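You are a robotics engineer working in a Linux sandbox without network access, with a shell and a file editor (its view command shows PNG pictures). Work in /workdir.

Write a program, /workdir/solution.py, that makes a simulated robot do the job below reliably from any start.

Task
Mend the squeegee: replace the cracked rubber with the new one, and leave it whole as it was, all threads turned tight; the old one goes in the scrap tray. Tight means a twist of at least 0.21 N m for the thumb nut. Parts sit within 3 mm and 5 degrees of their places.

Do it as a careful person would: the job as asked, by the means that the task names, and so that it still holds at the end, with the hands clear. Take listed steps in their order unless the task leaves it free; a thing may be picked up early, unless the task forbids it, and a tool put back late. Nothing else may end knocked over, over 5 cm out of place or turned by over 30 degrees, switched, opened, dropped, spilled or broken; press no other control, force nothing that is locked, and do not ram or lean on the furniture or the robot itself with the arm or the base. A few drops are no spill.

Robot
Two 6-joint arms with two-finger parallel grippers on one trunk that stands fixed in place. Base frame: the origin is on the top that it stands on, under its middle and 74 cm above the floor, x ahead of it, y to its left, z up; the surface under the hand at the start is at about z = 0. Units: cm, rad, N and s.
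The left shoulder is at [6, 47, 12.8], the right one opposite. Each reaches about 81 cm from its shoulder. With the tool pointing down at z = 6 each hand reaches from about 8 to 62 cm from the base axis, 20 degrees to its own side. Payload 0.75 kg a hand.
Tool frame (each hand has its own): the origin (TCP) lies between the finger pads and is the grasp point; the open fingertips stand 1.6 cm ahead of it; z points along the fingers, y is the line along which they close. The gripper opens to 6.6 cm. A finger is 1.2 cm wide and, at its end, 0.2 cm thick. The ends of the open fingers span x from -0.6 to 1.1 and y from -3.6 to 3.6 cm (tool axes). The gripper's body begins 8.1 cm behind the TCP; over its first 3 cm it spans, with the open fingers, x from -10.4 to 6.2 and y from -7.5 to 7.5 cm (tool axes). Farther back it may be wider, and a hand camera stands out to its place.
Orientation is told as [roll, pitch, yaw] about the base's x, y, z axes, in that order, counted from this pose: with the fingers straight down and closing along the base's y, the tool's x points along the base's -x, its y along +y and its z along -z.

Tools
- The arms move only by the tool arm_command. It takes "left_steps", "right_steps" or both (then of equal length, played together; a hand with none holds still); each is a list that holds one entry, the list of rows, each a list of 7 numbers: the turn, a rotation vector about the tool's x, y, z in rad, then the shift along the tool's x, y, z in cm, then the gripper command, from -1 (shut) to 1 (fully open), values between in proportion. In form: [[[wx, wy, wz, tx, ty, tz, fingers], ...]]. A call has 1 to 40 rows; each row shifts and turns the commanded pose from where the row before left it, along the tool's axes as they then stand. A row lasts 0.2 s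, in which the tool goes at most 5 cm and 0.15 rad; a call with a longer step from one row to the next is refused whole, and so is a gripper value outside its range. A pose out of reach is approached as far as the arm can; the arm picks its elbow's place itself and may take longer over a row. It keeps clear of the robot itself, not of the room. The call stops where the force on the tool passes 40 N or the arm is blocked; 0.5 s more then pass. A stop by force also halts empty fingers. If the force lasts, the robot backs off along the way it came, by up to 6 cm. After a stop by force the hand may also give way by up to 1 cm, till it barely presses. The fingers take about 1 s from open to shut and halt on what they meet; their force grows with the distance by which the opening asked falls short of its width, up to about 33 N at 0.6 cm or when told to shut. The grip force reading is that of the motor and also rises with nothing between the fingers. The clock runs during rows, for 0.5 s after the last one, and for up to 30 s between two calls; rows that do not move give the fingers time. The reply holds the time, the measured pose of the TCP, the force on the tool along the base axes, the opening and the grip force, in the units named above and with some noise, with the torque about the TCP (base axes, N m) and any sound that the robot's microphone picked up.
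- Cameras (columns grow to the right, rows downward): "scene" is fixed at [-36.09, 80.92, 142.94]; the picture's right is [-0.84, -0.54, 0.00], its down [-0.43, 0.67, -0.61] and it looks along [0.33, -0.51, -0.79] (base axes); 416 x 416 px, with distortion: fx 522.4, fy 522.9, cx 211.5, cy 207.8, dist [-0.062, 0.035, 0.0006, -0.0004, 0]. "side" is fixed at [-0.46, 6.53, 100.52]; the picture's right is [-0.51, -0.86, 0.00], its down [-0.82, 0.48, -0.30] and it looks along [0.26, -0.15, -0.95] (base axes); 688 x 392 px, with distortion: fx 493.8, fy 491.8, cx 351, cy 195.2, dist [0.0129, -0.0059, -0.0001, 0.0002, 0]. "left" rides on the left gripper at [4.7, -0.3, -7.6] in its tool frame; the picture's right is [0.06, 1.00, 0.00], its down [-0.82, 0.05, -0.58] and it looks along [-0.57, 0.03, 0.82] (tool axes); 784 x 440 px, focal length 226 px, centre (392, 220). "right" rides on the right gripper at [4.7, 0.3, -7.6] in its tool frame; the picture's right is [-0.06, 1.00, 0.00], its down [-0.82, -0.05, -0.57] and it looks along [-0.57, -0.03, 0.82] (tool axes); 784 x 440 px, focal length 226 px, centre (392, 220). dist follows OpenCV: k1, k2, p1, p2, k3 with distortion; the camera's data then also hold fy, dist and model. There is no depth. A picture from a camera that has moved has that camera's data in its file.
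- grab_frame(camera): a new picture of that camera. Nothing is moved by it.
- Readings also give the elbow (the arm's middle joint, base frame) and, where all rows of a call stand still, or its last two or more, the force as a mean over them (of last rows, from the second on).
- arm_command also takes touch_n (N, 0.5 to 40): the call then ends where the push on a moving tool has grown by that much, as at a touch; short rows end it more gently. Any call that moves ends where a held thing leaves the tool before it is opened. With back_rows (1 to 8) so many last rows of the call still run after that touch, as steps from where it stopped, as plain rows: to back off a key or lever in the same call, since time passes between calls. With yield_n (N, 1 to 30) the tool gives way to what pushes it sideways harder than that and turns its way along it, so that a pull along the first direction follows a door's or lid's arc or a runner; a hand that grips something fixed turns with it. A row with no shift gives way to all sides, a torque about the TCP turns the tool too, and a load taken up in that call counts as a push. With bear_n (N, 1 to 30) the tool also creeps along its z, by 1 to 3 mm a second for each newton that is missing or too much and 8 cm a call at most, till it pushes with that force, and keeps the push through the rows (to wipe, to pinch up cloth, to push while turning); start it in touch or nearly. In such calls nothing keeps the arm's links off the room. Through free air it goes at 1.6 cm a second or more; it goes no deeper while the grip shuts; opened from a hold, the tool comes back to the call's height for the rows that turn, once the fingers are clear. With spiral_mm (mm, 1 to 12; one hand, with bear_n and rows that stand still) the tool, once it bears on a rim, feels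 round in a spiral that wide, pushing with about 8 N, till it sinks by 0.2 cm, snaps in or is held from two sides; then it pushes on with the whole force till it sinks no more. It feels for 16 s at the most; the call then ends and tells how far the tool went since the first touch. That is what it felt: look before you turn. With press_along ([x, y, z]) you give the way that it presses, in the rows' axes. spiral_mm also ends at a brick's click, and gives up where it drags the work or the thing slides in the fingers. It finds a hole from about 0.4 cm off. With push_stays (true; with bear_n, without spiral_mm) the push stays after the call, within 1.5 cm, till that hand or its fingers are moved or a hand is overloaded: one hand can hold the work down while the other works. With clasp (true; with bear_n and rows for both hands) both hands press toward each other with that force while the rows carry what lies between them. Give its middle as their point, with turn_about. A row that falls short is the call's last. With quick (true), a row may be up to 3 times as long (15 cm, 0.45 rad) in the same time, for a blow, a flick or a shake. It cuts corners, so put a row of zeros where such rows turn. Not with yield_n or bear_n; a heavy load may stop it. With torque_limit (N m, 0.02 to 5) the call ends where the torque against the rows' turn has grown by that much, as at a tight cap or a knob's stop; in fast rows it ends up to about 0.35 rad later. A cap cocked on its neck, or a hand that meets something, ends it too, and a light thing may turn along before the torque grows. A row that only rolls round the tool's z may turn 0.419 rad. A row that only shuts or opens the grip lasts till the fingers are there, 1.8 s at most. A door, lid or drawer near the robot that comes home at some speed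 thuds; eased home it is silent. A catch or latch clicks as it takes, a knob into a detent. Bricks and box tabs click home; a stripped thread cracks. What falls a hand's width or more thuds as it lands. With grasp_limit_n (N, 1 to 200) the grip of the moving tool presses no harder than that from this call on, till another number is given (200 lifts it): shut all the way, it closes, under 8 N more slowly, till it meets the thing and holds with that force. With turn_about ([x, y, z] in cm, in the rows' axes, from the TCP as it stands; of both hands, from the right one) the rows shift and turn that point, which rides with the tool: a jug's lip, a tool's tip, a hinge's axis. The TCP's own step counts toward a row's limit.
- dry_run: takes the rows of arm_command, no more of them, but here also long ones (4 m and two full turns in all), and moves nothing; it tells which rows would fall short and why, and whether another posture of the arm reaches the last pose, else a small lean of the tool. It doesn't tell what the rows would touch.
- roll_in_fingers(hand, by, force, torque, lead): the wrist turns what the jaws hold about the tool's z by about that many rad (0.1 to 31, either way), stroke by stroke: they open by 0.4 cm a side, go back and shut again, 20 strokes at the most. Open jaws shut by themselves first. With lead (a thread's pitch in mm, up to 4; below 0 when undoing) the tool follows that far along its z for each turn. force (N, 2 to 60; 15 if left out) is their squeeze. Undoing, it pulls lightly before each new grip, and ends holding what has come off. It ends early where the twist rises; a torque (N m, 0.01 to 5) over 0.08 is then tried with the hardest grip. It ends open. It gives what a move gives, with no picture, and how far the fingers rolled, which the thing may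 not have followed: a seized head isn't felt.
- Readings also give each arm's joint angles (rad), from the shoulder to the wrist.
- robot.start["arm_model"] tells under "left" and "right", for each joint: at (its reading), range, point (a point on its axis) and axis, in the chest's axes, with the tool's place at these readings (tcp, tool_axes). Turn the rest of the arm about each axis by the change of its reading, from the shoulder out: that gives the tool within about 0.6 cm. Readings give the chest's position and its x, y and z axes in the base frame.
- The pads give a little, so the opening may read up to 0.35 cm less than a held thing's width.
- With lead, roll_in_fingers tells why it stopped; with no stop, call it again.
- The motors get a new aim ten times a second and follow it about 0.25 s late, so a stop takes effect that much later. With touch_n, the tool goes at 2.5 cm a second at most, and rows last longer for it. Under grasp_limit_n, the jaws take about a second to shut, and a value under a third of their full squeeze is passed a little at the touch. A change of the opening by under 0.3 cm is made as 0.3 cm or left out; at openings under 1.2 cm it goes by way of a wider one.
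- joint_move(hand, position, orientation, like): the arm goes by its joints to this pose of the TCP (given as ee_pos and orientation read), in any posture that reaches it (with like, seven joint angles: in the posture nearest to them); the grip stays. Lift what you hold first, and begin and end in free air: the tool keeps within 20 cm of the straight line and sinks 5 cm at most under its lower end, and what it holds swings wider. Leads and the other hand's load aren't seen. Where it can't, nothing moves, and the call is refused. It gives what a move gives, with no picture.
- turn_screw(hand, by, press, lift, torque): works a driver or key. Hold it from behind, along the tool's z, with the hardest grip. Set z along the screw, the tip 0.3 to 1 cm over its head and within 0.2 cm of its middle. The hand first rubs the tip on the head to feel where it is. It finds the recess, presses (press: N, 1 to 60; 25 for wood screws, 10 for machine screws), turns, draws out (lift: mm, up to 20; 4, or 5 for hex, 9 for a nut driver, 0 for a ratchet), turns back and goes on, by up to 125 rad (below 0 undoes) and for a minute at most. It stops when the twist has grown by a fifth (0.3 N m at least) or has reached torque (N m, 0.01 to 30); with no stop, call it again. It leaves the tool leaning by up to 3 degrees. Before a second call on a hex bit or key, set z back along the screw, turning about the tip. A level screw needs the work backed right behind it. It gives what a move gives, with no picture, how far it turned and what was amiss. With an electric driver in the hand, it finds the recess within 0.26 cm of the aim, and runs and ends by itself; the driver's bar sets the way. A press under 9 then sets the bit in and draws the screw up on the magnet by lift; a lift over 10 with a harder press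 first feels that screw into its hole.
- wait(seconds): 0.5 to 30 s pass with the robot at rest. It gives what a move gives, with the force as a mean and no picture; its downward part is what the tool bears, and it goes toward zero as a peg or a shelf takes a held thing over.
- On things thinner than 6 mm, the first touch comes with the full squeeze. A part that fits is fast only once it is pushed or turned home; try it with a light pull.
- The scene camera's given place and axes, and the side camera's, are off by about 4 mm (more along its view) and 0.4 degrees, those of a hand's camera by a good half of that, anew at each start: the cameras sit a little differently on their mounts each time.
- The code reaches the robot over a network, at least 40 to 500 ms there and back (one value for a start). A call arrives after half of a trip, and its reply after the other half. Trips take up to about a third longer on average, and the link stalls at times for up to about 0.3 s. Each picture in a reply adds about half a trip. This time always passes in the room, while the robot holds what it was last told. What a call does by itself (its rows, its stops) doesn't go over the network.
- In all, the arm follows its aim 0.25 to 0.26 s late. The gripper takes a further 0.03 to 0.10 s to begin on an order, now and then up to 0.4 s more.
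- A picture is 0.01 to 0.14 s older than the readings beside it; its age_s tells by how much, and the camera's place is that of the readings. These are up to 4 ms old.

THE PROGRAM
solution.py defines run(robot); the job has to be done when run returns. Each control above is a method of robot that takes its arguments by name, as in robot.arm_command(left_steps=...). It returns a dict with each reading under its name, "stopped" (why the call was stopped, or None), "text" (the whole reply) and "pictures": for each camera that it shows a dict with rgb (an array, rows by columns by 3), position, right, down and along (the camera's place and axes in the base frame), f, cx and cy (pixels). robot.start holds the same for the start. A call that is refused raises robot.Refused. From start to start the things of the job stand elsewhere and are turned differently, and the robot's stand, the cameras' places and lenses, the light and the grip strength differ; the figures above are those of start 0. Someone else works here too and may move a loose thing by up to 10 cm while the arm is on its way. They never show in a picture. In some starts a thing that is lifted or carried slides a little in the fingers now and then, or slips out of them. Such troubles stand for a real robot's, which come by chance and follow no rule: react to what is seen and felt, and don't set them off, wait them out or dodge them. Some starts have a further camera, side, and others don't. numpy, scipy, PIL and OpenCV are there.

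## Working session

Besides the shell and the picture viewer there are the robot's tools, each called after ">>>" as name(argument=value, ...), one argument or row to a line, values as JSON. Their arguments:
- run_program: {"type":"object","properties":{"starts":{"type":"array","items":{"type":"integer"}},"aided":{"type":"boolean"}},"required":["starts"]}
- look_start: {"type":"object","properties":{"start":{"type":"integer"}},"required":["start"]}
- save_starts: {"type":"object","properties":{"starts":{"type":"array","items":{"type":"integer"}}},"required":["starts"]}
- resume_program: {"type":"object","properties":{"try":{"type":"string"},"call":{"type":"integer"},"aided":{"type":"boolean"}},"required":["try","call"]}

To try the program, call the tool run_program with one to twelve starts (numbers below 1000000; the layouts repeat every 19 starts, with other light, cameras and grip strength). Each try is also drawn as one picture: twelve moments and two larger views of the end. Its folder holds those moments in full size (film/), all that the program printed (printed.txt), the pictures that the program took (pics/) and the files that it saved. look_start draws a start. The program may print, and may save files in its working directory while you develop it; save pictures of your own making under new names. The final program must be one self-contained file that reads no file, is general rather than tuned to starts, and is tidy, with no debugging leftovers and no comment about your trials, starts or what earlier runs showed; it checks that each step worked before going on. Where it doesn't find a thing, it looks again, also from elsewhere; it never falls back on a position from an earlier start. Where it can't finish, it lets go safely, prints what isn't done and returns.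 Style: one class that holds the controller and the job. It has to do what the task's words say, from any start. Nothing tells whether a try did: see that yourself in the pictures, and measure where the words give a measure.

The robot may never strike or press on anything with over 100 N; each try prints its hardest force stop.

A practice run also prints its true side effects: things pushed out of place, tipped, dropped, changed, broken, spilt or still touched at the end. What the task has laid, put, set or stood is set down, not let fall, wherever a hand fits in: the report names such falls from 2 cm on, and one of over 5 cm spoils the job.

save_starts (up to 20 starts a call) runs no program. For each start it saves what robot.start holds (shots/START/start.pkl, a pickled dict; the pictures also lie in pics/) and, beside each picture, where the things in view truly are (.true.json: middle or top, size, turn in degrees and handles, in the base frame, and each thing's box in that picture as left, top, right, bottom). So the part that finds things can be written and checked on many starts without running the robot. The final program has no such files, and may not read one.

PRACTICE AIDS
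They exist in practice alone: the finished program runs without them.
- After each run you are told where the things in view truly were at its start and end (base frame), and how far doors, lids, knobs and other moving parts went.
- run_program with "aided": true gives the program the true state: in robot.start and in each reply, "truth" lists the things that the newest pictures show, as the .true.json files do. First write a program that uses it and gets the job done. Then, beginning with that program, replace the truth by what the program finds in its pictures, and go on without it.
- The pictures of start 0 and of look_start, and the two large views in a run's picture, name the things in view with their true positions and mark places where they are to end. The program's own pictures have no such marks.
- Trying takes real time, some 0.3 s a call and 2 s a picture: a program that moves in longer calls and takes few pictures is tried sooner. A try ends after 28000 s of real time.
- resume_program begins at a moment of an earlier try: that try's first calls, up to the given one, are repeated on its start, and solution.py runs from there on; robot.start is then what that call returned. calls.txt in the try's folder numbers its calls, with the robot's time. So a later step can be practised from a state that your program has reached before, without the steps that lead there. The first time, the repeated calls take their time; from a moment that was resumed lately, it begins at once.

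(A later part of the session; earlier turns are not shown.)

```bash
cd /workdir; cat src/e_job.py
```

```text
# ---------------------------------------------------------------- the controller and the job

HANDS = {"left": -1, "right": 1}
NUTS = ("nut0", "nut1")
SHAPES = make_shapes()
LABELS = {"handle": "squeegee", "old": "cracked rubber", "new": "new rubber", "strip": "clamp strip",
          "nut0": "first thumb nut", "nut1": "second thumb nut", "tray": "scrap tray"}
CLAMP_TOP = PLATE_TOP + RUBBER_THICK + STRIP_THICK
SEATS = {"old": flat(0, -RUBBER_HOLE_Y, PLATE_TOP), "new": flat(0, -RUBBER_HOLE_Y, PLATE_TOP),
         "strip": flat(0, 0, PLATE_TOP + RUBBER_THICK),
         "nut0": flat(-STUD_X, 0, CLAMP_TOP), "nut1": flat(STUD_X, 0, CLAMP_TOP)}
RUBBER_FRONT = -RUBBER_HOLE_Y - RUBBER_WIDTH / 2
PITCH, THREAD_TOP, TIGHT = 0.125, 3.32, 0.21

FULL_GAP, TIP, WRIST = 6.6, 1.72, 20.0
# Fingers, knuckles and body of a hand: boxes with x along its heading, and their heights over the tool's origin.
HAND = [((-1.5, 1.5, -4.0, 4.0), -TIP), ((-2.4, 2.4, -7.0, 7.0), 3.3), ((-6.2, 10.4, -7.5, 7.5), 8.1)]
ARM_SPAN, ROLL_RANGE = 59.7, 2.85
EASY, ENOUGH = 4.0, 1.5  # margins of reach
TURNS = np.arange(12) * np.pi / 6
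TRAVEL_HEIGHT, HOVER_HEIGHT, LOOKOUT_HEIGHT = 8.7, 13.0, 30.0
POSTS, TAPER = [(0.0, 0.0, 5.5), (6.0, 47.0, 13.0), (6.0, -47.0, 13.0)], 0.35  # the robot's own, as cones: x, y, radius
LOOKOUTS = [(x, side * y) for x, y in ((22.0, 16.0), (42.0, 26.0), (12.0, 26.0)) for side in (1, -1)]
WORKSPACE = box_distance(CELLS, (-5, 68, -65, 65)) < 0
PLAY = np.array([0.003, 0.019, 0.010, 0.004, 0.0055, 0.005])  # lag of each joint behind its aim, from friction

# Standard deviations. An arm's error is six joint offsets, a shift of its foot and a small pose at the tool.
ARM_ERROR = np.r_[[0.04] * 6, 0.8, 0.8, 0.4, [0.0] * 6]
ARM_DRIFT = np.r_[[0.0007] * 6, [0.01] * 3]
ARM_REST = np.r_[[0.05] * 3, [0.003] * 3]
LYING = np.array([1.0, 1.0, 0.005, 0.001, 0.001, 0.08])
SEATED = np.array([0.06, 0.06, 0.02, 0.003, 0.003, 0.01])
THREADED = np.array([0.01, 0.01, 0.2, 0.002, 0.002, 0.002])
GRIPPED = np.array([0.2, 0.1, 0.4, 0.015, 0.04, 0.015])
ASKEW = np.array([1.0, 1.0, 0.8, 0.15, 0.15, 0.08])
AGREED = 0.35  # the share of a part's edges that has to be met


class Trouble(Exception):
    """A step didn't work out."""


def downward(position, yaw):
    """The pose of a tool that points down, with its camera on the side away from `yaw`."""
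    return flat(*position, yaw) @ frame(rotation=POINTING_DOWN)


def heading(tool):
    return yaw_of(tool) + np.pi


def raised(pose, height):
    return frame((0, 0, height)) @ pose


def shortfall(margin, wanted, needed):
    """A cost that grows gently as a margin falls below what is wanted, and steeply below what is needed."""
    return np.maximum(wanted - margin, 0) ** 2 + 100 * np.maximum(needed - margin, 0)


def seen_from(x, y, yaw, point):
    """A point of the top in the frames that lie at x, y and are turned by yaw."""
    cos, sin = np.cos(yaw), np.sin(yaw)
    return np.stack([(point[0] - x) * cos + (point[1] - y) * sin, (point[1] - y) * cos - (point[0] - x) * sin], -1)


def board_gap(board, box, x, y, z, yaw):
    """The room between the leaflet's leaning board and a box whose underside lies at this pose."""
    above = (-BOARD_WIDTH / 2, BOARD_WIDTH / 2, BOARD_LEAN * min(z / BOARD_HEIGHT, 1.0), BOARD_LEAN + 1)
    cos, sin = np.cos(yaw), np.sin(yaw)
    gaps = [box_distance(seen_from(*board[:2, 3], yaw_of(board), (x + u * cos - v * sin, y + u * sin + v * cos)), above)
            for u, v in product(box[:2], box[2:])]
    gaps += [box_distance(seen_from(x, y, yaw, carry(board, (u, v, 0))), box) for u, v in product(above[:2], above[2:])]
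    return np.min(gaps, axis=0) + 10 * max(z - BOARD_HEIGHT, 0)


class Mender:
    def __init__(self, robot):
        self.robot, start = robot, robot.start
        chest = frame(start["chest position"], np.array(start["chest axes"]).T)
        self.bodies, self.arms, self.slots, size = {}, {}, {}, 0
        for name, length in [(hand, len(ARM_ERROR)) for hand in HANDS] + [(part, 6) for part in SHAPES]:
            self.slots[name], size = slice(size, size + length), size + length
        self.doubt = np.zeros((size, size))
        for name, side in HANDS.items():
            chain, picture = make_chain(start["arm_model"][name], chest), start["pictures"][name]
            mount = fit_mount(make_view(picture, camera_pose(picture)), start[name + "_finger_gap"],
                              inverse(chain.tool) @ camera_pose(picture))
            self.arms[name] = Record(name=name, side=side, chain=chain, shoulder=chain.points[1], mount=mount,
                                     error=np.zeros(len(ARM_ERROR)), grip=1.0, aim=chain.at, play=PLAY, drags=[],
                                     lag_doubt=np.array([np.diag([play, play / 3]) ** 2 for play in PLAY]))
            self.bodies[name] = Record(shape=None, pose=chain.tool, parent=None)
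            self.forget(self.slots[name], ARM_ERROR)
        self.read(start)
        self.fixed_cameras = [camera for camera, picture in start["pictures"].items()
                              if camera == "scene" or camera == "side" and -picture["along"][2] > 0.55]
        self.board, self.failed_grips = None, []
        self.missing, self.seen, self.fallen = ["tray", "new", "handle"], set(), set()
        self.tightenings, self.unchecked = dict.fromkeys(NUTS, 0), ["handle", "tray"]
        for name in self.missing:
            self.assume(name, None, np.eye(4))
        for name in ("old", "strip", *NUTS):
            self.assume(name, "handle", SEATS[name])

    # ------------------------------------------------------------ what is known

    def forget(self, slot, spread):
        self.doubt[slot, :], self.doubt[:, slot] = 0.0, 0.0
        self.doubt[slot, slot] = np.diag(np.square(spread))

    def assume(self, name, parent, pose):
        """Note a part at this pose on its parent: a hand, the handle, the tray, or None for the top."""
        spread = {None: LYING, "tray": LYING, "handle": THREADED if name in NUTS else SEATED}.get(parent, GRIPPED)
        self.bodies[name] = Record(shape=SHAPES[name], pose=pose, rest=pose, parent=parent, spread=spread)
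        self.forget(self.slots[name], spread)

    def hand_over(self, name, parent):
        """Note that a part, where it is, now belongs to this hand or tray."""
        self.assume(name, parent, inverse(self.where(parent)) @ self.where(name))

    def lose(self, name):
        """Note that a part has got away, so that it has to be found and picked up."""
        pose = self.where(name)
        self.assume(name, None, flat(*pose[:2, 3], yaw=yaw_of(pose)))
        self.missing.append(name)
        self.seen.add(name)
        self.fallen.add(name)

    def loosen(self, name, share):
        """Allow for a part having shifted by that share of its spread."""
        slot = self.slots[name]
        self.doubt[slot, slot] += np.diag((share * self.bodies[name].spread) ** 2)

    def where(self, name):
        return placed(self.bodies, name)

    def on(self, name):
        return self.bodies[name].parent

    def root(self, name):
        return lineage(self.bodies, name)[-1]

    def held_by(self, arm):
        return next((name for name in SHAPES if self.on(name) == arm.name), None)

    def footprint(self, name):
        covered = name == "handle" and "handle" in (self.on("old"), self.on("new"))
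        return (-LENGTH / 2, LENGTH / 2, RUBBER_FRONT, RIDGE_BACK) if covered else SHAPES[name].box

    def read(self, reply):
        """Take in a reply's readings; the finely read position sharpens the coarsely read joint angles."""
        for name, arm in self.arms.items():
            angles = np.array(reply[name + "_joint angles"])[JOINTS]
            pose, slope = forward(arm.chain, angles)
            arm.angles = angles + np.linalg.pinv(slope[:3]) @ carry(inverse(pose), reply[name + "_ee_pos"])
            arm.gap, arm.twist = reply[name + "_finger_gap"], reply[name + "_ft_torque"][2]
            self.bodies[name].pose = self.tool_at(arm, arm.angles)
        return reply

    # ------------------------------------------------------------ what an arm can reach

    @staticmethod
    def tool_at(arm, angles):
        return frame(arm.error[6:9]) @ forward(arm.chain, angles + arm.error[:6])[0] @ twist(arm.error[9:])

    @staticmethod
    def bearing(arm, x, y):
        return np.arctan2(y - arm.shoulder[1], x - arm.shoulder[0])

    def angles_for(self, arm, pose, guess=None):
        """Joint readings that put the tool truly at this pose, or None if it is out of reach."""
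        if guess is None:
            bearing = self.bearing(arm, *pose[:2, 3])
            guess = np.array([arm.side * bearing, 0.2, 1.6, 0.0, 1.4, arm.side * wrap(bearing - heading(pose))])
        angles, short = solve(arm.chain, frame(-arm.error[6:9]) @ pose @ inverse(twist(arm.error[9:])), guess)
        angles = angles - arm.error[:6]
        inside = (angles > arm.chain.range[:, 0] + 0.04) & (angles < arm.chain.range[:, 1] - 0.04)
        return angles if short < 0.01 and inside.all() else None

    def clearance(self, arm, x, y, z, yaw):
        """The room that a hand and its load have from the robot's own posts and, with a margin, from the leaflet."""
        boxes, gaps, name = list(HAND), [], self.held_by(arm)
        if name:
            behind, _, below = self.bodies[name].pose[:3, 3]
            boxes.append((np.subtract(SHAPES[name].box, (behind, behind, 0, 0)), -below))
        for box, height in boxes:
            gaps += [box_distance(seen_from(x, y, yaw, place), box) - radius + TAPER * (z + height) for *place, radius in POSTS]
            if self.board is not None:
                gaps.append(board_gap(self.board, box, x, y, z + height, yaw) - 2.0)
        return np.min(gaps, axis=0)

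    def ease(self, arm, x, y, z, yaw):
        """The least margin, in cm, that the arm has with its tool pointing down there."""
        stretch = np.hypot(np.hypot(x - arm.shoulder[0], y - arm.shoulder[1]), z + WRIST - arm.shoulder[2])
        roll = abs(wrap(self.bearing(arm, x, y) - yaw))
        return np.minimum(np.minimum(ARM_SPAN - stretch, 20 * (ROLL_RANGE - roll)), self.clearance(arm, x, y, z, yaw))

    def ease_at(self, arm, tool):
        return self.ease(arm, *tool[:3, 3], heading(tool))

    def near(self, arm, tool):
        """The pose nearest to this one that is within the arm's reach and clear of the posts and the leaflet."""
        place, z, shoulder = tool[:2, 3], tool[2, 3], arm.shoulder[:2]
        limit = np.sqrt((ARM_SPAN - 1) ** 2 - (z + WRIST - arm.shoulder[2]) ** 2)
        for _ in range(4):
            gaps = self.clearance(arm, *(place + [(0, 0), (0.1, 0), (0, 0.1)]).T, z, heading(tool))
            place = place - min(gaps[0], 0) * unit(gaps[1:] - gaps[0])
            place = shoulder + (place - shoulder) * min(1, limit / np.linalg.norm(place - shoulder))
        roll = wrap(self.bearing(arm, *place) - heading(tool))
        return frame((*place, z), flat(yaw=roll - np.clip(roll, -ROLL_RANGE, ROLL_RANGE))[:3, :3] @ tool[:3, :3])

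    # ------------------------------------------------------------ moving

    def play_rows(self, arm, rows, aim, **options):
        """Play rows (turn, shift) that lead the arm's aim to these angles. Gives why it was stopped, or None."""
        rows = [[*map(float, row), arm.grip] for row in rows]
        for first in range(0, len(rows), 40):
            reply = self.read(self.robot.arm_command(**{arm.name + "_steps": [rows[first:first + 40]]}, **options))
            if reply["stopped"] or "bear_n" in options:
                arm.aim = arm.angles
                arm.lag_doubt[:, 0, :], arm.lag_doubt[:, :, 0] = 0.0, 0.0
                arm.lag_doubt[:, 0, 0] = arm.play ** 2
                return reply["stopped"]
        arm.aim = aim
        return None

    def send(self, arm, aims, **options):
        """Lead the arm's aim through these joint angles."""
        poses, rows = [forward(arm.chain, angles)[0] for angles in [arm.aim, *aims]], []
        for before, after in zip(poses, poses[1:]):
            whole = untwist(inverse(before) @ after)
            count = int(max(np.linalg.norm(whole[:3]) / 4.9, np.linalg.norm(whole[3:]) / 0.148)) + 1
            rows += [np.r_[whole[3:], whole[:3] @ twist(whole * i / count)[:3, :3]] / count for i in range(count)]
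        return self.play_rows(arm, rows, aims[-1], **options)

    def roll_to(self, arm, roll, pace=0.41, **options):
        """Roll the wrist to this angle; a larger one is clockwise as seen from above."""
        angle = roll - arm.side * arm.aim[5]
        count = int(abs(angle) / pace) + 1
        aim = np.r_[arm.aim[:5], arm.side * roll]
        return self.play_rows(arm, [(0, 0, angle / count, 0, 0, 0)] * count, aim, **options)

    def move(self, arm, pose, pace=4.0, detour=False, touching=False):
        """Go straight to a pose, each joint's aim running ahead by its friction lag and easing off at the end."""
        goal, here = self.angles_for(arm, pose), self.where(arm.name)
        if goal is None:
            raise Trouble(f"a place is out of the {arm.name} arm's reach")
        length = np.linalg.norm(pose[:3, 3] - here[:3, 3])
        count = int(max(length / pace, abs(goal - arm.angles).max() / 0.14)) + 1
        path = [arm.angles]
        for share in np.arange(1, count) / count:
            between = arm.angles + share * (goal - arm.angles)
            straight = frame(here[:3, 3] + share * (pose[:3, 3] - here[:3, 3]), self.tool_at(arm, between)[:3, :3])
            angles = self.angles_for(arm, self.near(arm, straight) if detour else straight, between)
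            path.append(between if angles is None else angles)
        path = np.array(path + [goal])
        changes = np.diff(path, axis=0)
        ways = np.sign(changes) * (abs(changes) * count > 3e-4)
        aims = [path[0] + ways[0] * arm.play, *(path[1:] + ways * arm.play)]
        stopped = self.send(arm, aims + aims[-1:] * 2 + [goal])
        if stopped:
            raise Trouble(f"the {arm.name} arm was stopped ({stopped})")
        if touching:
            return
        if np.linalg.norm(pose[:3, 3] - self.where(arm.name)[:3, 3]) > min(1.3 + 0.3 * length, 4.0):
            raise Trouble(f"the {arm.name} arm fell short of its aim")
        self.learn_lag(arm, goal, ways[-1], changes[-1])

    @staticmethod
    def learn_lag(arm, goal, ways, speeds):
        """Update each joint's aim and lag from how far it ended from its goal."""
        arm.lag_doubt += np.diag([1.0, 0.5]) * ((0.02 * PLAY + 0.03 * abs(speeds)) ** 2)[:, None, None]
        lens = np.c_[abs(ways), -ways]
        shared = np.einsum("jab,jb->ja", arm.lag_doubt, lens)
        gain = shared / ((shared * lens).sum(1) + (0.0006 + 0.05 * abs(speeds)) ** 2)[:, None]
        change = gain * (arm.angles - goal)[:, None]
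        arm.lag_doubt -= gain[:, :, None] * shared[:, None, :]
        arm.aim, arm.play = goal + change[:, 0], np.clip(arm.play + change[:, 1], 0.3 * PLAY, 2 * PLAY)

    def miss(self, arm, pose):
        """How far the tool is from a pose, heights counting half and turns as at the studs."""
        return np.linalg.norm(untwist(inverse(pose) @ self.where(arm.name)) * [1, 1, 0.5, 3, 3, STUD_X])

    def reach(self, arm, pose, within, pace=1.5):
        """Move till the tool is that near to the pose."""
        for _ in range(4):
            if self.miss(arm, pose) > within:
                self.move(arm, pose, pace)

    def rise(self, arm):
        here = self.where(arm.name)
        if here[2, 3] < TRAVEL_HEIGHT - 0.8:
            self.move(arm, raised(here, TRAVEL_HEIGHT - here[2, 3]), 1.5)

    def travel(self, arm, pose):
        """Go to a pose, or above it if it lies low, over the parts and with the other arm out of the way."""
        self.park(next(other for other in self.arms.values() if other is not arm))
        self.rise(arm)
        self.move(arm, self.near(arm, raised(pose, max(TRAVEL_HEIGHT - pose[2, 3], 0))), detour=True)

    def park(self, arm):
        rest = downward((arm.shoulder[0] + 24, arm.shoulder[1], 24), 0.0)
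        if self.miss(arm, rest) > 5:
            self.rise(arm)
            self.move(arm, rest, detour=True)

    def press(self, arm, depth):
        """Bear down by aiming that far under the tool."""
        goal = self.angles_for(arm, raised(self.where(arm.name), -depth), arm.angles)
        if goal is None:
            raise Trouble(f"the {arm.name} arm can't bear down here")
        change = goal - arm.angles
        self.send(arm, [goal + np.sign(change) * arm.play * (abs(change) > 0.1 * abs(change).max())] * 3)

    def set_gap(self, arm, gap):
        arm.grip = float(np.clip(2 * gap / FULL_GAP - 1, -1, 1))
        self.send(arm, [arm.aim] * 3)

    def open_for(self, arm, name):
        self.set_gap(arm, SHAPES[name].width + 1.1)

    @staticmethod
    def grips(arm, name):
        return -0.6 < arm.gap - SHAPES[name].width < 0.25

    def shut_on(self, arm, name):
        self.set_gap(arm, 0.0)
        self.loosen(self.root(name), 0.15)
        if not self.grips(arm, name):
            raise Trouble(f"the fingers missed the {LABELS[name]}")

    def let_go(self, arm, name):
        self.send(arm, [arm.angles] * 2)
        self.open_for(arm, name)

    # ------------------------------------------------------------ looking

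    def fixed_views(self):
        pictures = [self.robot.grab_frame(camera=camera)["pictures"][camera] for camera in self.fixed_cameras]
        return [make_view(picture, camera_pose(picture)) for picture in pictures]

    def view_from(self, arm):
        """A new picture from a hand; what was known of the arm's error has aged since the last one."""
        picture, own = self.robot.grab_frame(camera=arm.name)["pictures"][arm.name], self.slots[arm.name]
        arm.error[9:] = 0.0
        self.forget(slice(own.start + 9, own.stop), ARM_REST)
        self.doubt[own, own] += np.diag(np.r_[ARM_DRIFT, np.zeros(6)] ** 2)
        self.bodies[arm.name].pose = self.tool_at(arm, arm.angles)
        view = make_view(picture, self.where(arm.name) @ arm.mount)
        mask_fingers(view, arm.mount, arm.gap)
        return view

    def match(self, arm, view, root, guess=None):
        """Fit the hand, what it holds, and a part with all that lies on it to a view. Nothing is taken over yet.

        A guess (pose, spread) replaces what was known of the part.
        """
        parts = [name for name in SHAPES if self.root(name) in (root, arm.name)]
        bodies = {name: Record(**vars(self.bodies[name])) for name in [arm.name] + parts}
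        doubt, lens = self.doubt.copy(), np.zeros((6 * len(bodies), len(self.doubt)))
        lens[:6, self.slots[arm.name]] = np.c_[forward(arm.chain, arm.angles + arm.error[:6])[1],
                                               np.r_[bodies[arm.name].pose[:3, :3].T, np.zeros((3, 3))], np.eye(6)]
        expected = {arm.name: bodies[arm.name].pose}
        for i, name in enumerate(parts, 1):
            slot, body = self.slots[name], bodies[name]
            lens[6 * i:6 * i + 6, slot] = np.eye(6)
            if name == root and guess is not None:
                body.pose, body.spread = guess
            elif body.parent == "handle":
                body.pose = raised(SEATS[name], (body.pose[2, 3] - CLAMP_TOP) * (name in NUTS))
            expected[name] = body.rest if body.parent == arm.name else body.pose
            if name == root and guess is None:
                doubt[slot, slot] += np.diag((0.05 * body.spread) ** 2)
            else:
                doubt[slot, :], doubt[:, slot] = 0.0, 0.0
                doubt[slot, slot] = np.diag(body.spread ** 2)
        bodies["camera"] = Record(shape=None, pose=arm.mount, parent=arm.name)
        fit = fit_scene(view, bodies, expected, lens @ doubt @ lens.T)
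        if fit:
            fit.lens, fit.parts, fit.before = lens, parts, doubt
        return fit

    def accept(self, arm, fit):
        """Take a fit over: a Kalman update of both arms' errors and of the parts' poses."""
        prior = fit.lens @ fit.before @ fit.lens.T
        gain = np.linalg.solve(prior, fit.lens @ fit.before).T
        change, doubt = gain @ fit.steps, fit.before - gain @ (prior - fit.doubt) @ gain.T
        self.doubt = (doubt + doubt.T) / 2
        for name, each in self.arms.items():
            each.error += change[self.slots[name]]
            each.shoulder = each.chain.points[1] + each.error[6:9]
            self.bodies[name].pose = self.tool_at(each, each.angles)
        arm.error[9:] += untwist(inverse(self.where(arm.name)) @ fit.bodies[arm.name].pose)
        for name in SHAPES:
            self.bodies[name].pose = self.bodies[name].pose @ twist(change[self.slots[name]])
        for name in [arm.name] + fit.parts:
            self.bodies[name] = fit.bodies[name]

    def shows(self, arm, *names):
        """Correct, from a new picture, parts that should be nearly where they are thought to be. Tells if they are."""
        fit = self.match(arm, self.view_from(arm), self.root(names[0]))
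        if min(agreement(fit, name) for name in names) < AGREED:
            return False
        self.accept(arm, fit)
        return True

    def track(self, arm, *names):
        if not self.shows(arm, *names):
            raise Trouble(f"the {LABELS[names[0]]} doesn't show where it should be")

    def patches(self, name):
        """What a part looks like from above, as patches for `search`."""
        if name != "handle":
            return [(SHAPES[name].paint, SHAPES[name].top, *SHAPES[name].box)]
        rubbers = [SHAPES[rubber].paint for rubber in ("old", "new") if self.on(rubber) == "handle"]
        ends, edge = (-LENGTH / 2, LENGTH / 2), STRIP_WIDTH / 2
        return ([("brown", 2.0, *ends, edge if rubbers else PLATE_FRONT, RIDGE_BACK)]
                + [(paint, 1.8, *ends, RUBBER_FRONT, -edge if self.on("strip") == "handle" else edge) for paint in rubbers])

    def locate(self, view, name, allowed, lift=0.0):
        """Where in the allowed cells a part shows best if it lies that far above the top, and how well."""
        if not allowed.any():
            return None, 0.0
        others = [carry(self.where(other), SHAPES[other].edges["point"]) for other in SHAPES if self.on(other) in HANDS]
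        others += [carry(self.where(twin), SHAPES[twin].edges["point"] * (2, 2, 1)) for twin in NUTS
                   if name in NUTS and twin != name and twin not in self.missing]
        view = blanked(view, others + ([] if self.board is None else [carry(self.board, board_rim(1.0))]))
        if name == "strip":
            return search_holes(view, STRIP_THICK + lift, allowed)
        return search(view, [(paint, height + lift, *box) for paint, height, *box in self.patches(name)], allowed)

    def guesses(self, view, name, lift):
        """The poses that a part may have near its last place, going by its colours; the least turned comes first."""
        known = self.where(name)
        guess, score = self.locate(view, name, np.linalg.norm(CELLS - known[:2, 3], axis=-1) < 14, lift)
        if score < 0.15:
            return []
        if name in NUTS:
            return [flat(*guess[:2, 3], lift, yaw_of(known))]
        ways = [guess @ flat(0, 0, lift), guess @ flat(0, sum(self.footprint(name)[2:]), lift, np.pi)]
        ways.sort(key=lambda way: abs(wrap(yaw_of(way) - yaw_of(known))))
        return ways[:1 if name in ("tray", "strip") else 2]

    def sight(self, arm, name):
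        """Find a loose part in a new picture, even if it lies some way off or, after a fall, on something else."""
        view = self.view_from(arm)
        fits = [self.match(arm, view, name)]
        fits += [self.match(arm, view, name, (guess, LYING)) for guess in self.guesses(view, name, 0.0)]
        for lift in (0.8, 2.0, 3.2, 4.4) if name in self.fallen else ():
            if max(agreement(fit, name) for fit in fits) < 0.85:
                fits += [self.match(arm, view, name, (guess, ASKEW)) for guess in self.guesses(view, name, lift)]
        fit = fits[np.argmax([agreement(fit, name) - 0.03 * min(rank, 3) for rank, fit in enumerate(fits)])]
        if agreement(fit, name) < AGREED:
            return False
        self.accept(arm, fit)
        return True

    def survey(self):
        """Clear the fixed cameras' view, and find the leaflet, which the hands must not touch."""
        for arm in self.arms.values():
            self.park(arm)
        views = self.fixed_views()
        board, score = search_board(views)
        if score > 0.35:
            self.board = board
        return views

    def overviews(self, places):
        """Ever more laborious sets of views of the top, at last from high over each of these places."""
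        yield self.fixed_views()
        yield self.survey()
        for place in places:
            arm = min(self.arms.values(), key=lambda arm: np.linalg.norm(place - arm.shoulder[:2]))
            self.travel(arm, downward((*place, LOOKOUT_HEIGHT), self.bearing(arm, *place)))
            yield [self.view_from(arm)]

    def leads(self, name):
        """Places where a part may lie: where it was last, then where it shows in ever new views."""
        last = [self.where(name)] * (name in self.seen)
        yield from last
        for views in self.overviews([pose[:2, 3] for pose in last] + LOOKOUTS):
            found = [self.locate(view, name, WORKSPACE & in_range(view)) for view in views]
            guess, score = max(found, key=lambda result: result[1])
            if score > 0.35:
                yield guess

    def hover(self, arm, name, yaw):
        """Go to where the camera overlooks a part."""
        box = self.footprint(name)
        middle = carry(self.where(name), (0, (box[2] + box[3]) / 2, 0))
        self.travel(arm, downward((*middle[:2], HOVER_HEIGHT), yaw) @ frame((1.5, 0, 0)))

    def vantage(self, name):
        """The arm and heading that overlook a part most easily, across its length."""
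        pose = self.where(name)
        return max(((arm, yaw_of(pose) + turn) for arm in self.arms.values() for turn in (np.pi / 2, -np.pi / 2)),
                   key=lambda way: self.ease(way[0], *pose[:2, 3], HOVER_HEIGHT, way[1]))

    def find(self, name):
        last = self.where(name)
        for guess in self.leads(name):
            self.assume(name, None, guess)
            self.loosen(name, 1.5)
            arm, yaw = self.vantage(name)
            self.hover(arm, name, yaw)
            if self.sight(arm, name):
                self.missing.remove(name)
                self.seen.add(name)
                return self.settle(name)
        self.assume(name, None, last)
        raise Trouble(f"the {LABELS[name]} can't be found")

    def settle(self, name):
        """Note a part that has fallen onto its own seat as lying there."""
        if name in self.fallen:
            ends = np.array([(0, 0, 0)] if name in NUTS else [(x, 0, 0) for x in (-LENGTH / 2, LENGTH / 2)])
            off = abs(carry(inverse(self.where("handle") @ SEATS[name]) @ self.where(name), ends) - ends).max(0)
            if (off < (0.6, 0.6, 1.2 if name in NUTS else 0.35)).all():
                self.assume(name, "handle", raised(SEATS[name], off[2] * (name in NUTS)))
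                self.fallen.remove(name)

    def miss_part(self, name):
        self.missing.append(name)
        raise Trouble(f"the {LABELS[name]} isn't where it was")
```

```bash
cd /workdir; cat src/f_job.py
```

```text
    # ------------------------------------------------------------ planning

    def grip_pose(self, name, yaw, shift=0.0):
        """The tool's pose for gripping a part, that far from its middle, with a heading as near to `yaw` as it allows."""
        part = self.where(name)
        turn = yaw - yaw_of(part)
        if name in NUTS:
            return part @ downward((0, 0, TIP + 0.45), turn)
        return part @ downward((0, 0, TIP + 0.17), turn - wrap(turn, np.pi)) @ frame((shift, 0, 0))

    def goals(self, name):
        """The poses in which a part may end."""
        if name == "old":
            return [self.where("tray") @ flat(0, 0, TRAY_FLOOR, turn) for turn in (0, np.pi)]
        return [self.where("handle") @ SEATS[name] @ flat(yaw=turn) for turn in (TURNS if name in NUTS else [0])]

    def strain(self, arm, tool):
        """A cost for working near the limits of an arm's reach."""
        return shortfall(self.ease_at(arm, tool), EASY, 0.3)

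    def effort(self, arm, tool):
        """A small cost that prefers, of equally easy ways, the one nearest to where a hand is."""
        roll = wrap(self.bearing(arm, *tool[:2, 3]) - heading(tool))
        return 0.01 * np.linalg.norm(tool[:2, 3] - self.where(arm.name)[:2, 3]) + 0.1 * abs(roll - arm.side * arm.angles[5])

    def hindrance(self, name, tool):
        """A cost for fingers that would come down on another part, and for each like grip that has failed."""
        across = SHAPES[name].width / 2 + np.array([0.4, 1.0])
        tips = carry(tool, list(product((-0.7, 0.9), np.r_[across, -across], [TIP - 0.1])))
        hit = any((carry(inverse(self.where(other)), tips) @ solid.normals.T < solid.offsets).all(1).any()
                  for other in SHAPES if other != name for solid in SHAPES[other].solids if not solid.hollow)
        alike = [np.linalg.norm(untwist(inverse(tool) @ failed) * [1, 1, 1, 3, 3, 3]) < 2 for failed in self.failed_grips]
        return 30 * hit + 6 * sum(alike)

    def plan(self, name, goals):
        """The easiest way to take a part, and whether that grip gets it to a goal without setting it down."""
        part, ways = self.where(name), []
        turns, shifts = (TURNS, [0]) if name in NUTS else ((0, np.pi), (0, -3, 3, -6, 6))
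        for arm, turn, shift in product(self.arms.values(), turns, shifts):
            tool = self.grip_pose(name, yaw_of(part) + turn, shift)
            start = self.strain(arm, tool) + self.effort(arm, tool) + self.hindrance(name, tool) + abs(shift)
            end = min((self.strain(arm, goal @ inverse(part) @ tool) for goal in goals), default=0.0)
            ways.append(Record(arm=arm, tool=tool, shift=shift, start=start, end=end + abs(shift) * bool(goals)))
        by_halves = min(way.end for way in ways) + 8
        way = min(ways, key=lambda way: way.start + min(way.end, by_halves))
        return way, way.end < by_halves

    def room_map(self):
        """For each cell of the top: its distance from the known things and from any others that show."""
        cells = np.dstack([CELLS, np.zeros(CELLS.shape[:2])])
        gaps = [box_distance(carry(inverse(self.where(name)), cells), self.footprint(name)) - 10 * (name in self.missing)
                for name in SHAPES if self.on(name) is None and name in self.seen]
        gaps += [np.linalg.norm(CELLS - (x, y), axis=-1) - radius for x, y, radius in POSTS]
        if self.board is not None:
            gaps.append(box_distance(carry(inverse(self.board), cells), (-BOARD_WIDTH / 2, BOARD_WIDTH / 2, 0, BOARD_DEPTH)) - 4.0)
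        room = np.min(gaps, axis=0)
        strange = np.any([not_bare(view) for view in self.fixed_views()], axis=0) & (room > 4)
        strange = cv2.morphologyEx(strange.astype(np.uint8), cv2.MORPH_OPEN, np.ones((4, 4), np.uint8))
        return np.minimum(room, cv2.distanceTransform(1 - strange, cv2.DIST_L2, 5) * CELL).astype(np.float32)

    def free_spot(self, arm, name, goals):
        """A free place on the top for the held part, from which it can be taken on to one of the goals."""
        room, part, tool = self.room_map(), self.where(name), self.where(arm.name)
        turn, best, (x, y) = heading(tool) - yaw_of(part), (np.inf, None), CELLS[::2, ::2].transpose(2, 0, 1)
        half = int(LENGTH / 2 / CELL) + 1
        around = np.stack(np.meshgrid(*[np.arange(-half, half + 1) * CELL] * 2, [0.0], indexing="ij"), -1)[:, :, 0]
        ends = [(max(self.ease(other, *carry(goal, (0, 0, TIP)), yaw_of(goal) + flip) for goal in goals), other, flip)
                for other in self.arms.values() for flip in (0, np.pi) if goals] or [(EASY, arm, turn)]
        onward = [(other, flip) for end, other, flip in ends if end >= min(max(end[0] for end in ends), ENOUGH)]
        shared = np.max([np.hypot(x - each.shoulder[0], y - each.shoulder[1]) for each in self.arms.values()], axis=0) < ARM_SPAN + 2
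        general = 0.1 * np.hypot(x - part[0, 3], y - part[1, 3]) + np.maximum(12 - x, 0) + 1.5 * shared
        for change in np.arange(-12, 12) * np.pi / 12:
            yaw = yaw_of(part) + change
            covered = (box_distance(carry(flat(yaw=-yaw), around), SHAPES[name].box) < 0.1).astype(np.uint8)
            dx, dy, _ = carry(flat(yaw=change), tool[:3, 3] - part[:3, 3])
            ease = np.minimum(self.ease(arm, x + dx, y + dy, TIP, yaw + turn),
                              np.max([self.ease(other, x, y, TIP, yaw + flip) for other, flip in onward], axis=0))
            cost = general + 0.5 * abs(change) + shortfall(cv2.erode(room, covered)[::2, ::2], 4.0, 1.5) + shortfall(ease, EASY, 1.2) / 2
            cell = np.unravel_index(cost.argmin(), cost.shape)
            best = min(best, (cost[cell], flat(x[cell], y[cell], yaw=yaw)), key=lambda spot: spot[0])
        return best[1]

    # ------------------------------------------------------------ taking and putting

    def overlook(self, arm, name, yaw):
        """Look at a part from above; if it has been moved, the plan has to be made anew."""
        root, before = self.root(name), self.where(name)
        self.hover(arm, root, yaw)
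        if not self.sight(arm, root):
            self.miss_part(root)
        if np.linalg.norm(self.where(name)[:2, 3] - before[:2, 3]) > 4:
            raise Trouble(f"the {LABELS[root]} has been moved")

    def approach(self, arm, name, yaw, shift=0.0):
        """Bring the open fingers round a part."""
        self.open_for(arm, name)
        self.overlook(arm, name, yaw)
        self.travel(arm, self.grip_pose(name, yaw, shift))
        for height in (3.5, 0.0):
            self.reach(arm, raised(self.grip_pose(name, yaw, shift), height), 0.25)
            self.track(arm, name)
        self.reach(arm, self.grip_pose(name, yaw, shift), 0.15)
        if self.miss(arm, self.grip_pose(name, yaw, shift)) > 0.5:
            raise Trouble(f"the fingers don't get round the {LABELS[name]}")

    def take(self, name, way):
        arm, root = way.arm, self.root(name)
        self.failed_grips.append(way.tool)
        self.approach(arm, name, heading(way.tool), way.shift)
        self.shut_on(arm, name)
        self.failed_grips.pop()
        self.hold(arm, name)
        self.move(arm, raised(self.where(arm.name), STUD_TOP + 1.0 - self.where(name)[2, 3]), 0.7)
        self.loosen(root, 0.3)
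        self.check_hold(arm, name)

    def hold(self, arm, name):
        if name in NUTS:
            self.bodies[name].pose = self.bodies[name].pose @ flat(yaw=heading(self.where(arm.name)) - yaw_of(self.where(name)))
        self.hand_over(name, arm.name)
        self.fallen.discard(name)
        if name in ("old", "new"):
            self.bodies[name].shape = rubber(SHAPES[name].paint, min(arm.gap + 0.05, RUBBER_WIDTH))

    def check_hold(self, arm, name):
        if not self.grips(arm, name):
            raise Trouble(f"the {LABELS[name]} has slipped out")
        self.shows(arm, name)

    def tool_for(self, name, pose):
        """The tool's pose that puts the held part at this pose."""
        return pose @ inverse(self.bodies[name].pose)

    def set_down(self, arm, name, pose, parent=None):
        self.travel(arm, self.tool_for(name, pose))
        self.check_hold(arm, name)
        self.reach(arm, self.tool_for(name, raised(pose, 1.2)), 0.3)
        self.move(arm, self.tool_for(name, raised(pose, -0.1)), 0.5, touching=True)
        self.let_go(arm, name)
        lying = flat(*self.where(name)[:2, 3], pose[2, 3], yaw_of(self.where(name)))
        self.assume(name, parent, inverse(self.where(parent)) @ lying if parent else lying)
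        self.seen.add(name)
        self.rise(arm)
        self.check_place(arm, name)

    def check_place(self, arm, name):
        if not self.shows(arm, name):
            self.lose(name)
            raise Trouble(f"the {LABELS[name]} doesn't lie where it was put")

    def set_aside(self, arm, name, goals=()):
        self.set_down(arm, name, self.free_spot(arm, name, goals))

    def peek(self, arm, name, root, goal):
        """With a part in the hand, look past it at where it is to go."""
        tool = self.tool_for(name, raised(goal, STUD_TOP + 2.5 - goal[2, 3]))
        shifts = [(2.0, 0.0, 0.0)] if name in NUTS else [(4.0 + 3.0 * (root == "tray"), side * 4.0, 0.0) for side in (1, -1)]
        views = [tool @ frame(shift) for shift in shifts]
        if root == "handle":
            views.sort(key=lambda view: carry(inverse(self.where(root)), view[:3, 3])[1])
        self.travel(arm, max(views, key=lambda view: min(self.ease_at(arm, view), 1.0)))
        self.check_hold(arm, name)
        if not self.sight(arm, root):
            self.miss_part(root)

    def easiest_goal(self, arm, name):
        tools = [self.tool_for(name, goal) for goal in self.goals(name)]
        return int(np.argmin([self.strain(arm, tool) + self.effort(arm, tool) for tool in tools]))

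    def lay_in_tray(self, arm, name):
        choice = self.easiest_goal(arm, name)
        self.peek(arm, name, "tray", self.goals(name)[choice])
        self.set_down(arm, name, self.goals(name)[choice], "tray")

    def is_under(self, arm, name, height):
        """Look whether the held part has got under that height at its studs."""
        self.loosen("handle", 0.1)
        self.track(arm, "handle", name)
        holes = [(0, 0, 0)] if name in NUTS else [(x, 0, 0) for x in (-STUD_X, STUD_X)]
        return carry(inverse(self.where("handle")) @ self.where(name), holes)[:, 2].max() < height

    def sinks(self, arm, name, at):
        """Lower the held part over the studs; if it lands on their tops, feel round for its holes."""
        for height in (STUD_TOP - 0.55, STUD_TOP - 0.9):
            self.move(arm, at(height), 0.25, touching=True)
            if not self.is_under(arm, name, height + 0.3):
                self.play_rows(arm, [np.zeros(6)] * 3, arm.aim, bear_n=4, spiral_mm=4)
                self.loosen("handle", 0.3)
                return self.is_under(arm, name, STUD_TOP - 0.6)
        return True

    def slip_on(self, arm, name):
        """Line the held part's holes up with the studs, lower it over them, and let it go on its seat."""
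        choice = self.easiest_goal(arm, name)

        def at(height):
            goal = self.goals(name)[choice]
            return self.tool_for(name, raised(goal, height - goal[2, 3]))

        for _ in range(2):
            self.peek(arm, name, "handle", self.goals(name)[choice])
            self.travel(arm, at(STUD_TOP))
            self.reach(arm, at(STUD_TOP + 0.8), 0.2)
            for _ in range(5):
                self.track(arm, "handle", name)
                if self.miss(arm, at(STUD_TOP + 0.3)) < 0.07:
                    break
                self.reach(arm, at(STUD_TOP + 0.3), 0.06)
            if self.sinks(arm, name, at):
                break
        else:
            raise Trouble(f"the {LABELS[name]} doesn't go over the studs")
        height = THREAD_TOP if name in NUTS else SEATS[name][2, 3]
        self.move(arm, raised(self.where(arm.name), height - 0.05 - self.where(name)[2, 3]), 0.5, touching=True)
        self.let_go(arm, name)
        self.assume(name, "handle", raised(SEATS[name], height - SEATS[name][2, 3]))
        self.loosen("handle", 0.3)
        self.rise(arm)
        self.check_place(arm, name)

    def take_off(self, name):
        way, _ = self.plan(name, [])
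        self.take(name, way)
        self.set_aside(way.arm, name)

    def deliver(self, name):
        """Take a part to where it belongs, or half way if no arm reaches both places."""
        way, direct = self.plan(name, self.goals(name))
        self.take(name, way)
        if not direct:
            self.set_aside(way.arm, name, self.goals(name))
        elif name == "old":
            self.lay_in_tray(way.arm, name)
        else:
            self.slip_on(way.arm, name)

    # ------------------------------------------------------------ the thumb nuts

    def stroke_range(self, nut):
        """The arm that turns a nut best, and the wrist angles between which its hand is clear of the posts."""
        (x, y, z), ways = self.where(nut)[:3, 3], []
        rolls = np.linspace(-ROLL_RANGE, ROLL_RANGE, 58)
        for arm in self.arms.values():
            bearing = self.bearing(arm, x, y)
            gaps = self.clearance(arm, x, y, z + TIP, bearing - rolls)
            clear = gaps >= min(0.0, np.median(gaps))
            runs = np.split(np.arange(len(rolls)), np.flatnonzero(np.diff(clear)) + 1)
            run = max(runs, key=lambda run: clear[run].sum())
            stretch = np.linalg.norm(np.array([x, y, z + TIP + WRIST]) - arm.shoulder)
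            score = min(ARM_SPAN - stretch, EASY) * 2 + np.ptp(rolls[run]) - self.effort(arm, downward((x, y, z), bearing))
            ways.append((score, arm, rolls[run[0]], rolls[run[-1]]))
        return max(ways, key=lambda way: way[0])[1:]

    def heading_for(self, arm, nut, roll):
        return self.bearing(arm, *self.where(nut)[:2, 3]) - roll - arm.side * arm.error[5]

    def regrip(self, arm, nut, roll):
        """Let the nut go, roll the wrist back to this angle, and centre the fingers on the nut again."""
        self.let_go(arm, nut)
        self.roll_to(arm, roll)
        self.loosen("handle", 0.3)
        self.track(arm, nut, "handle")
        self.reach(arm, self.grip_pose(nut, heading(self.where(arm.name))), 0.13)

    def height_of(self, nut):
        return self.bodies[nut].pose[2, 3]

    def unscrew(self, nut):
        """Turn a nut off its stud and set it aside. Bearing down keeps the handle from turning with it."""
        arm, low, high = self.stroke_range(nut)
        self.approach(arm, nut, self.heading_for(arm, nut, high))
        self.tightenings[nut] = 0
        expected, loose = 0.0, self.height_of(nut) > CLAMP_TOP + 0.1
        for _ in range(30):
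            expected, yaw = max(expected, self.height_of(nut)), yaw_of(self.where("handle"))
            self.shut_on(arm, nut)
            self.press(arm, 0.35 if loose else 0.9)
            if loose:
                self.roll_to(arm, low)
                expected += (high - low) * PITCH / (2 * np.pi)
            else:
                self.roll_to(arm, high - 0.7, 0.1)
            if expected > THREAD_TOP + 0.07 and self.comes_off(arm, nut):
                return self.set_aside(arm, nut)
            self.regrip(arm, nut, high)
            loose = abs(wrap(yaw_of(self.where("handle")) - yaw)) < 0.2
        raise Trouble(f"the {LABELS[nut]} doesn't come off")

    def comes_off(self, arm, nut):
        """Lift the gripped nut a little; if the handle comes along, go back down."""
        tool, on_stud = self.where(arm.name), self.bodies[nut].pose
        self.hold(arm, nut)
        self.move(arm, raised(tool, 0.8), 0.4, touching=True)
        self.loosen("handle", 0.3)
        fit = self.match(arm, self.view_from(arm), "handle")
        if min(agreement(fit, nut), agreement(fit, "handle")) > AGREED:
            if (inverse(placed(fit.bodies, "handle")) @ placed(fit.bodies, nut))[2, 3] > on_stud[2, 3] + 0.35:
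                self.accept(arm, fit)
                self.move(arm, raised(self.where(arm.name), 1.2), 0.5)
                return True
        self.move(arm, tool, 0.4, touching=True)
        self.assume(nut, "handle", on_stud)
        return False

    def screw_down(self, nut):
        """Run a nut down its stud and turn it tight."""
        arm, low, high = self.stroke_range(nut)
        self.approach(arm, nut, self.heading_for(arm, nut, low))
        seated, first = self.tightenings[nut] > 0, self.height_of(nut) - CLAMP_TOP
        for strokes in range(30):
            left = self.height_of(nut) - CLAMP_TOP
            if left > max(0.25, first + 0.3 - strokes * (high - low) * PITCH / (2 * np.pi)):
                self.unscrew(nut)
                raise Trouble(f"the {LABELS[nut]} didn't run down its stud")
            self.shut_on(arm, nut)
            if seated:
                if self.nip_up(arm, high):
                    self.tightenings[nut] += 1
                    self.let_go(arm, nut)
                    self.loosen("handle", 0.5)
                    return self.rise(arm)
                seated = False
            else:
                self.press(arm, 0.25)
                stopped = self.roll_to(arm, high, 0.41 if left > 0.2 else 0.15, torque_limit=0.15)
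                seated = stopped is not None and left < 0.25
                if not stopped and left > 0.2:
                    arm.drags.append(arm.twist)
            self.regrip(arm, nut, low)
        raise Trouble(f"the {LABELS[nut]} doesn't get tight")

    def nip_up(self, arm, high):
        """Turn on in small steps till the twist, beyond the wrist's own drag, has three times been over the mark."""
        drag, over = np.mean(arm.drags) if arm.drags else 0.15, 0
        self.press(arm, 0.5)
        for _ in range(16):
            if arm.side * arm.aim[5] > high:
                break
            self.send(arm, [arm.aim + np.r_[np.zeros(5), arm.side * 0.05]] * 2)
            over = over + 1 if arm.twist - drag > TIGHT else 0
            if over == 3:
                return True
        return False

    # ------------------------------------------------------------ the whole job

    def inspect(self, root):
        """Have a last look at the squeegee or the tray, and at each part that belongs there."""
        arm, yaw = self.vantage(root)
        self.set_gap(arm, FULL_GAP)
        self.overlook(arm, root, yaw)
        for name in SHAPES:
            if self.on(name) == root:
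                self.track(arm, name)
                if name in NUTS and self.height_of(name) > CLAMP_TOP + 0.15:
                    self.tightenings[name] = 1
                    raise Trouble(f"the {LABELS[name]} stands too high")
        self.unchecked.remove(root)

    def steps_left(self):
        """What remains to be done, in order, as (words, step, part)."""
        steps = [("find", self.find, name) for name in self.missing]
        steps += [("pick up", self.take_off, name) for name in sorted(self.fallen)]
        if self.on("new") != "handle":
            steps += [("unscrew", self.unscrew, nut) for nut in NUTS if self.on(nut) == "handle"]
            steps += [("take off", self.take_off, "strip")] * (self.on("strip") == "handle")
        steps += [("scrap", self.deliver, "old")] * (self.on("old") != "tray")
        for name in ("new", "strip", *NUTS):
            if self.on(name) != "handle" or self.on("new") != "handle":
                steps.append(("fit", self.deliver, name))
            if name in NUTS and self.tightenings[name] == 0:
                steps.append(("screw down", self.screw_down, name))
        steps += [("tighten again", self.screw_down, nut) for nut in NUTS if self.tightenings[nut] < 2]
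        return steps + [("check", self.inspect, root) for root in self.unchecked]

    def recover(self):
        """After trouble: free the hands, and note what they have dropped."""
        for arm in self.arms.values():
            name = self.held_by(arm)
            if name and self.grips(arm, name):
                self.rise(arm)
                self.set_aside(arm, name)
                continue
            if name:
                self.lose(name)
            if arm.grip == -1:
                self.set_gap(arm, arm.gap + 1.1)
            self.rise(arm)

    def attempt(self, step, *arguments):
        try:
            step(*arguments)
        except (Trouble, self.robot.Refused) as trouble:
            print(f"Trouble: {trouble}.")
            return False
        return True

    def run(self):
        tried = []
        self.attempt(self.survey)
        while self.steps_left() and tried.count(self.steps_left()[0]) < 6:
            tried.append(self.steps_left()[0])
            if not self.attempt(*tried[-1][1:]) and not any(self.attempt(self.recover) for _ in range(3)):
                break
        for arm in self.arms.values():
            if self.held_by(arm):
                self.attempt(self.let_down, arm)
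            self.attempt(self.park, arm)
        left = [f"{words} the {LABELS[name]}" for words, _, name in self.steps_left()]
        print("Not done: " + "; ".join(left) + "." if left else "The squeegee is mended.")

    def let_down(self, arm):
        """Lower what a hand still holds till it rests on whatever is under it, and let it go."""
        name = self.held_by(arm)
        goal = self.angles_for(arm, raised(self.where(arm.name), -self.where(name)[2, 3]), arm.angles)
        self.send(arm, [arm.angles if goal is None else goal], touch_n=8)
        self.let_go(arm, name)
        self.lose(name)


def run(robot):
    Mender(robot).run()
```

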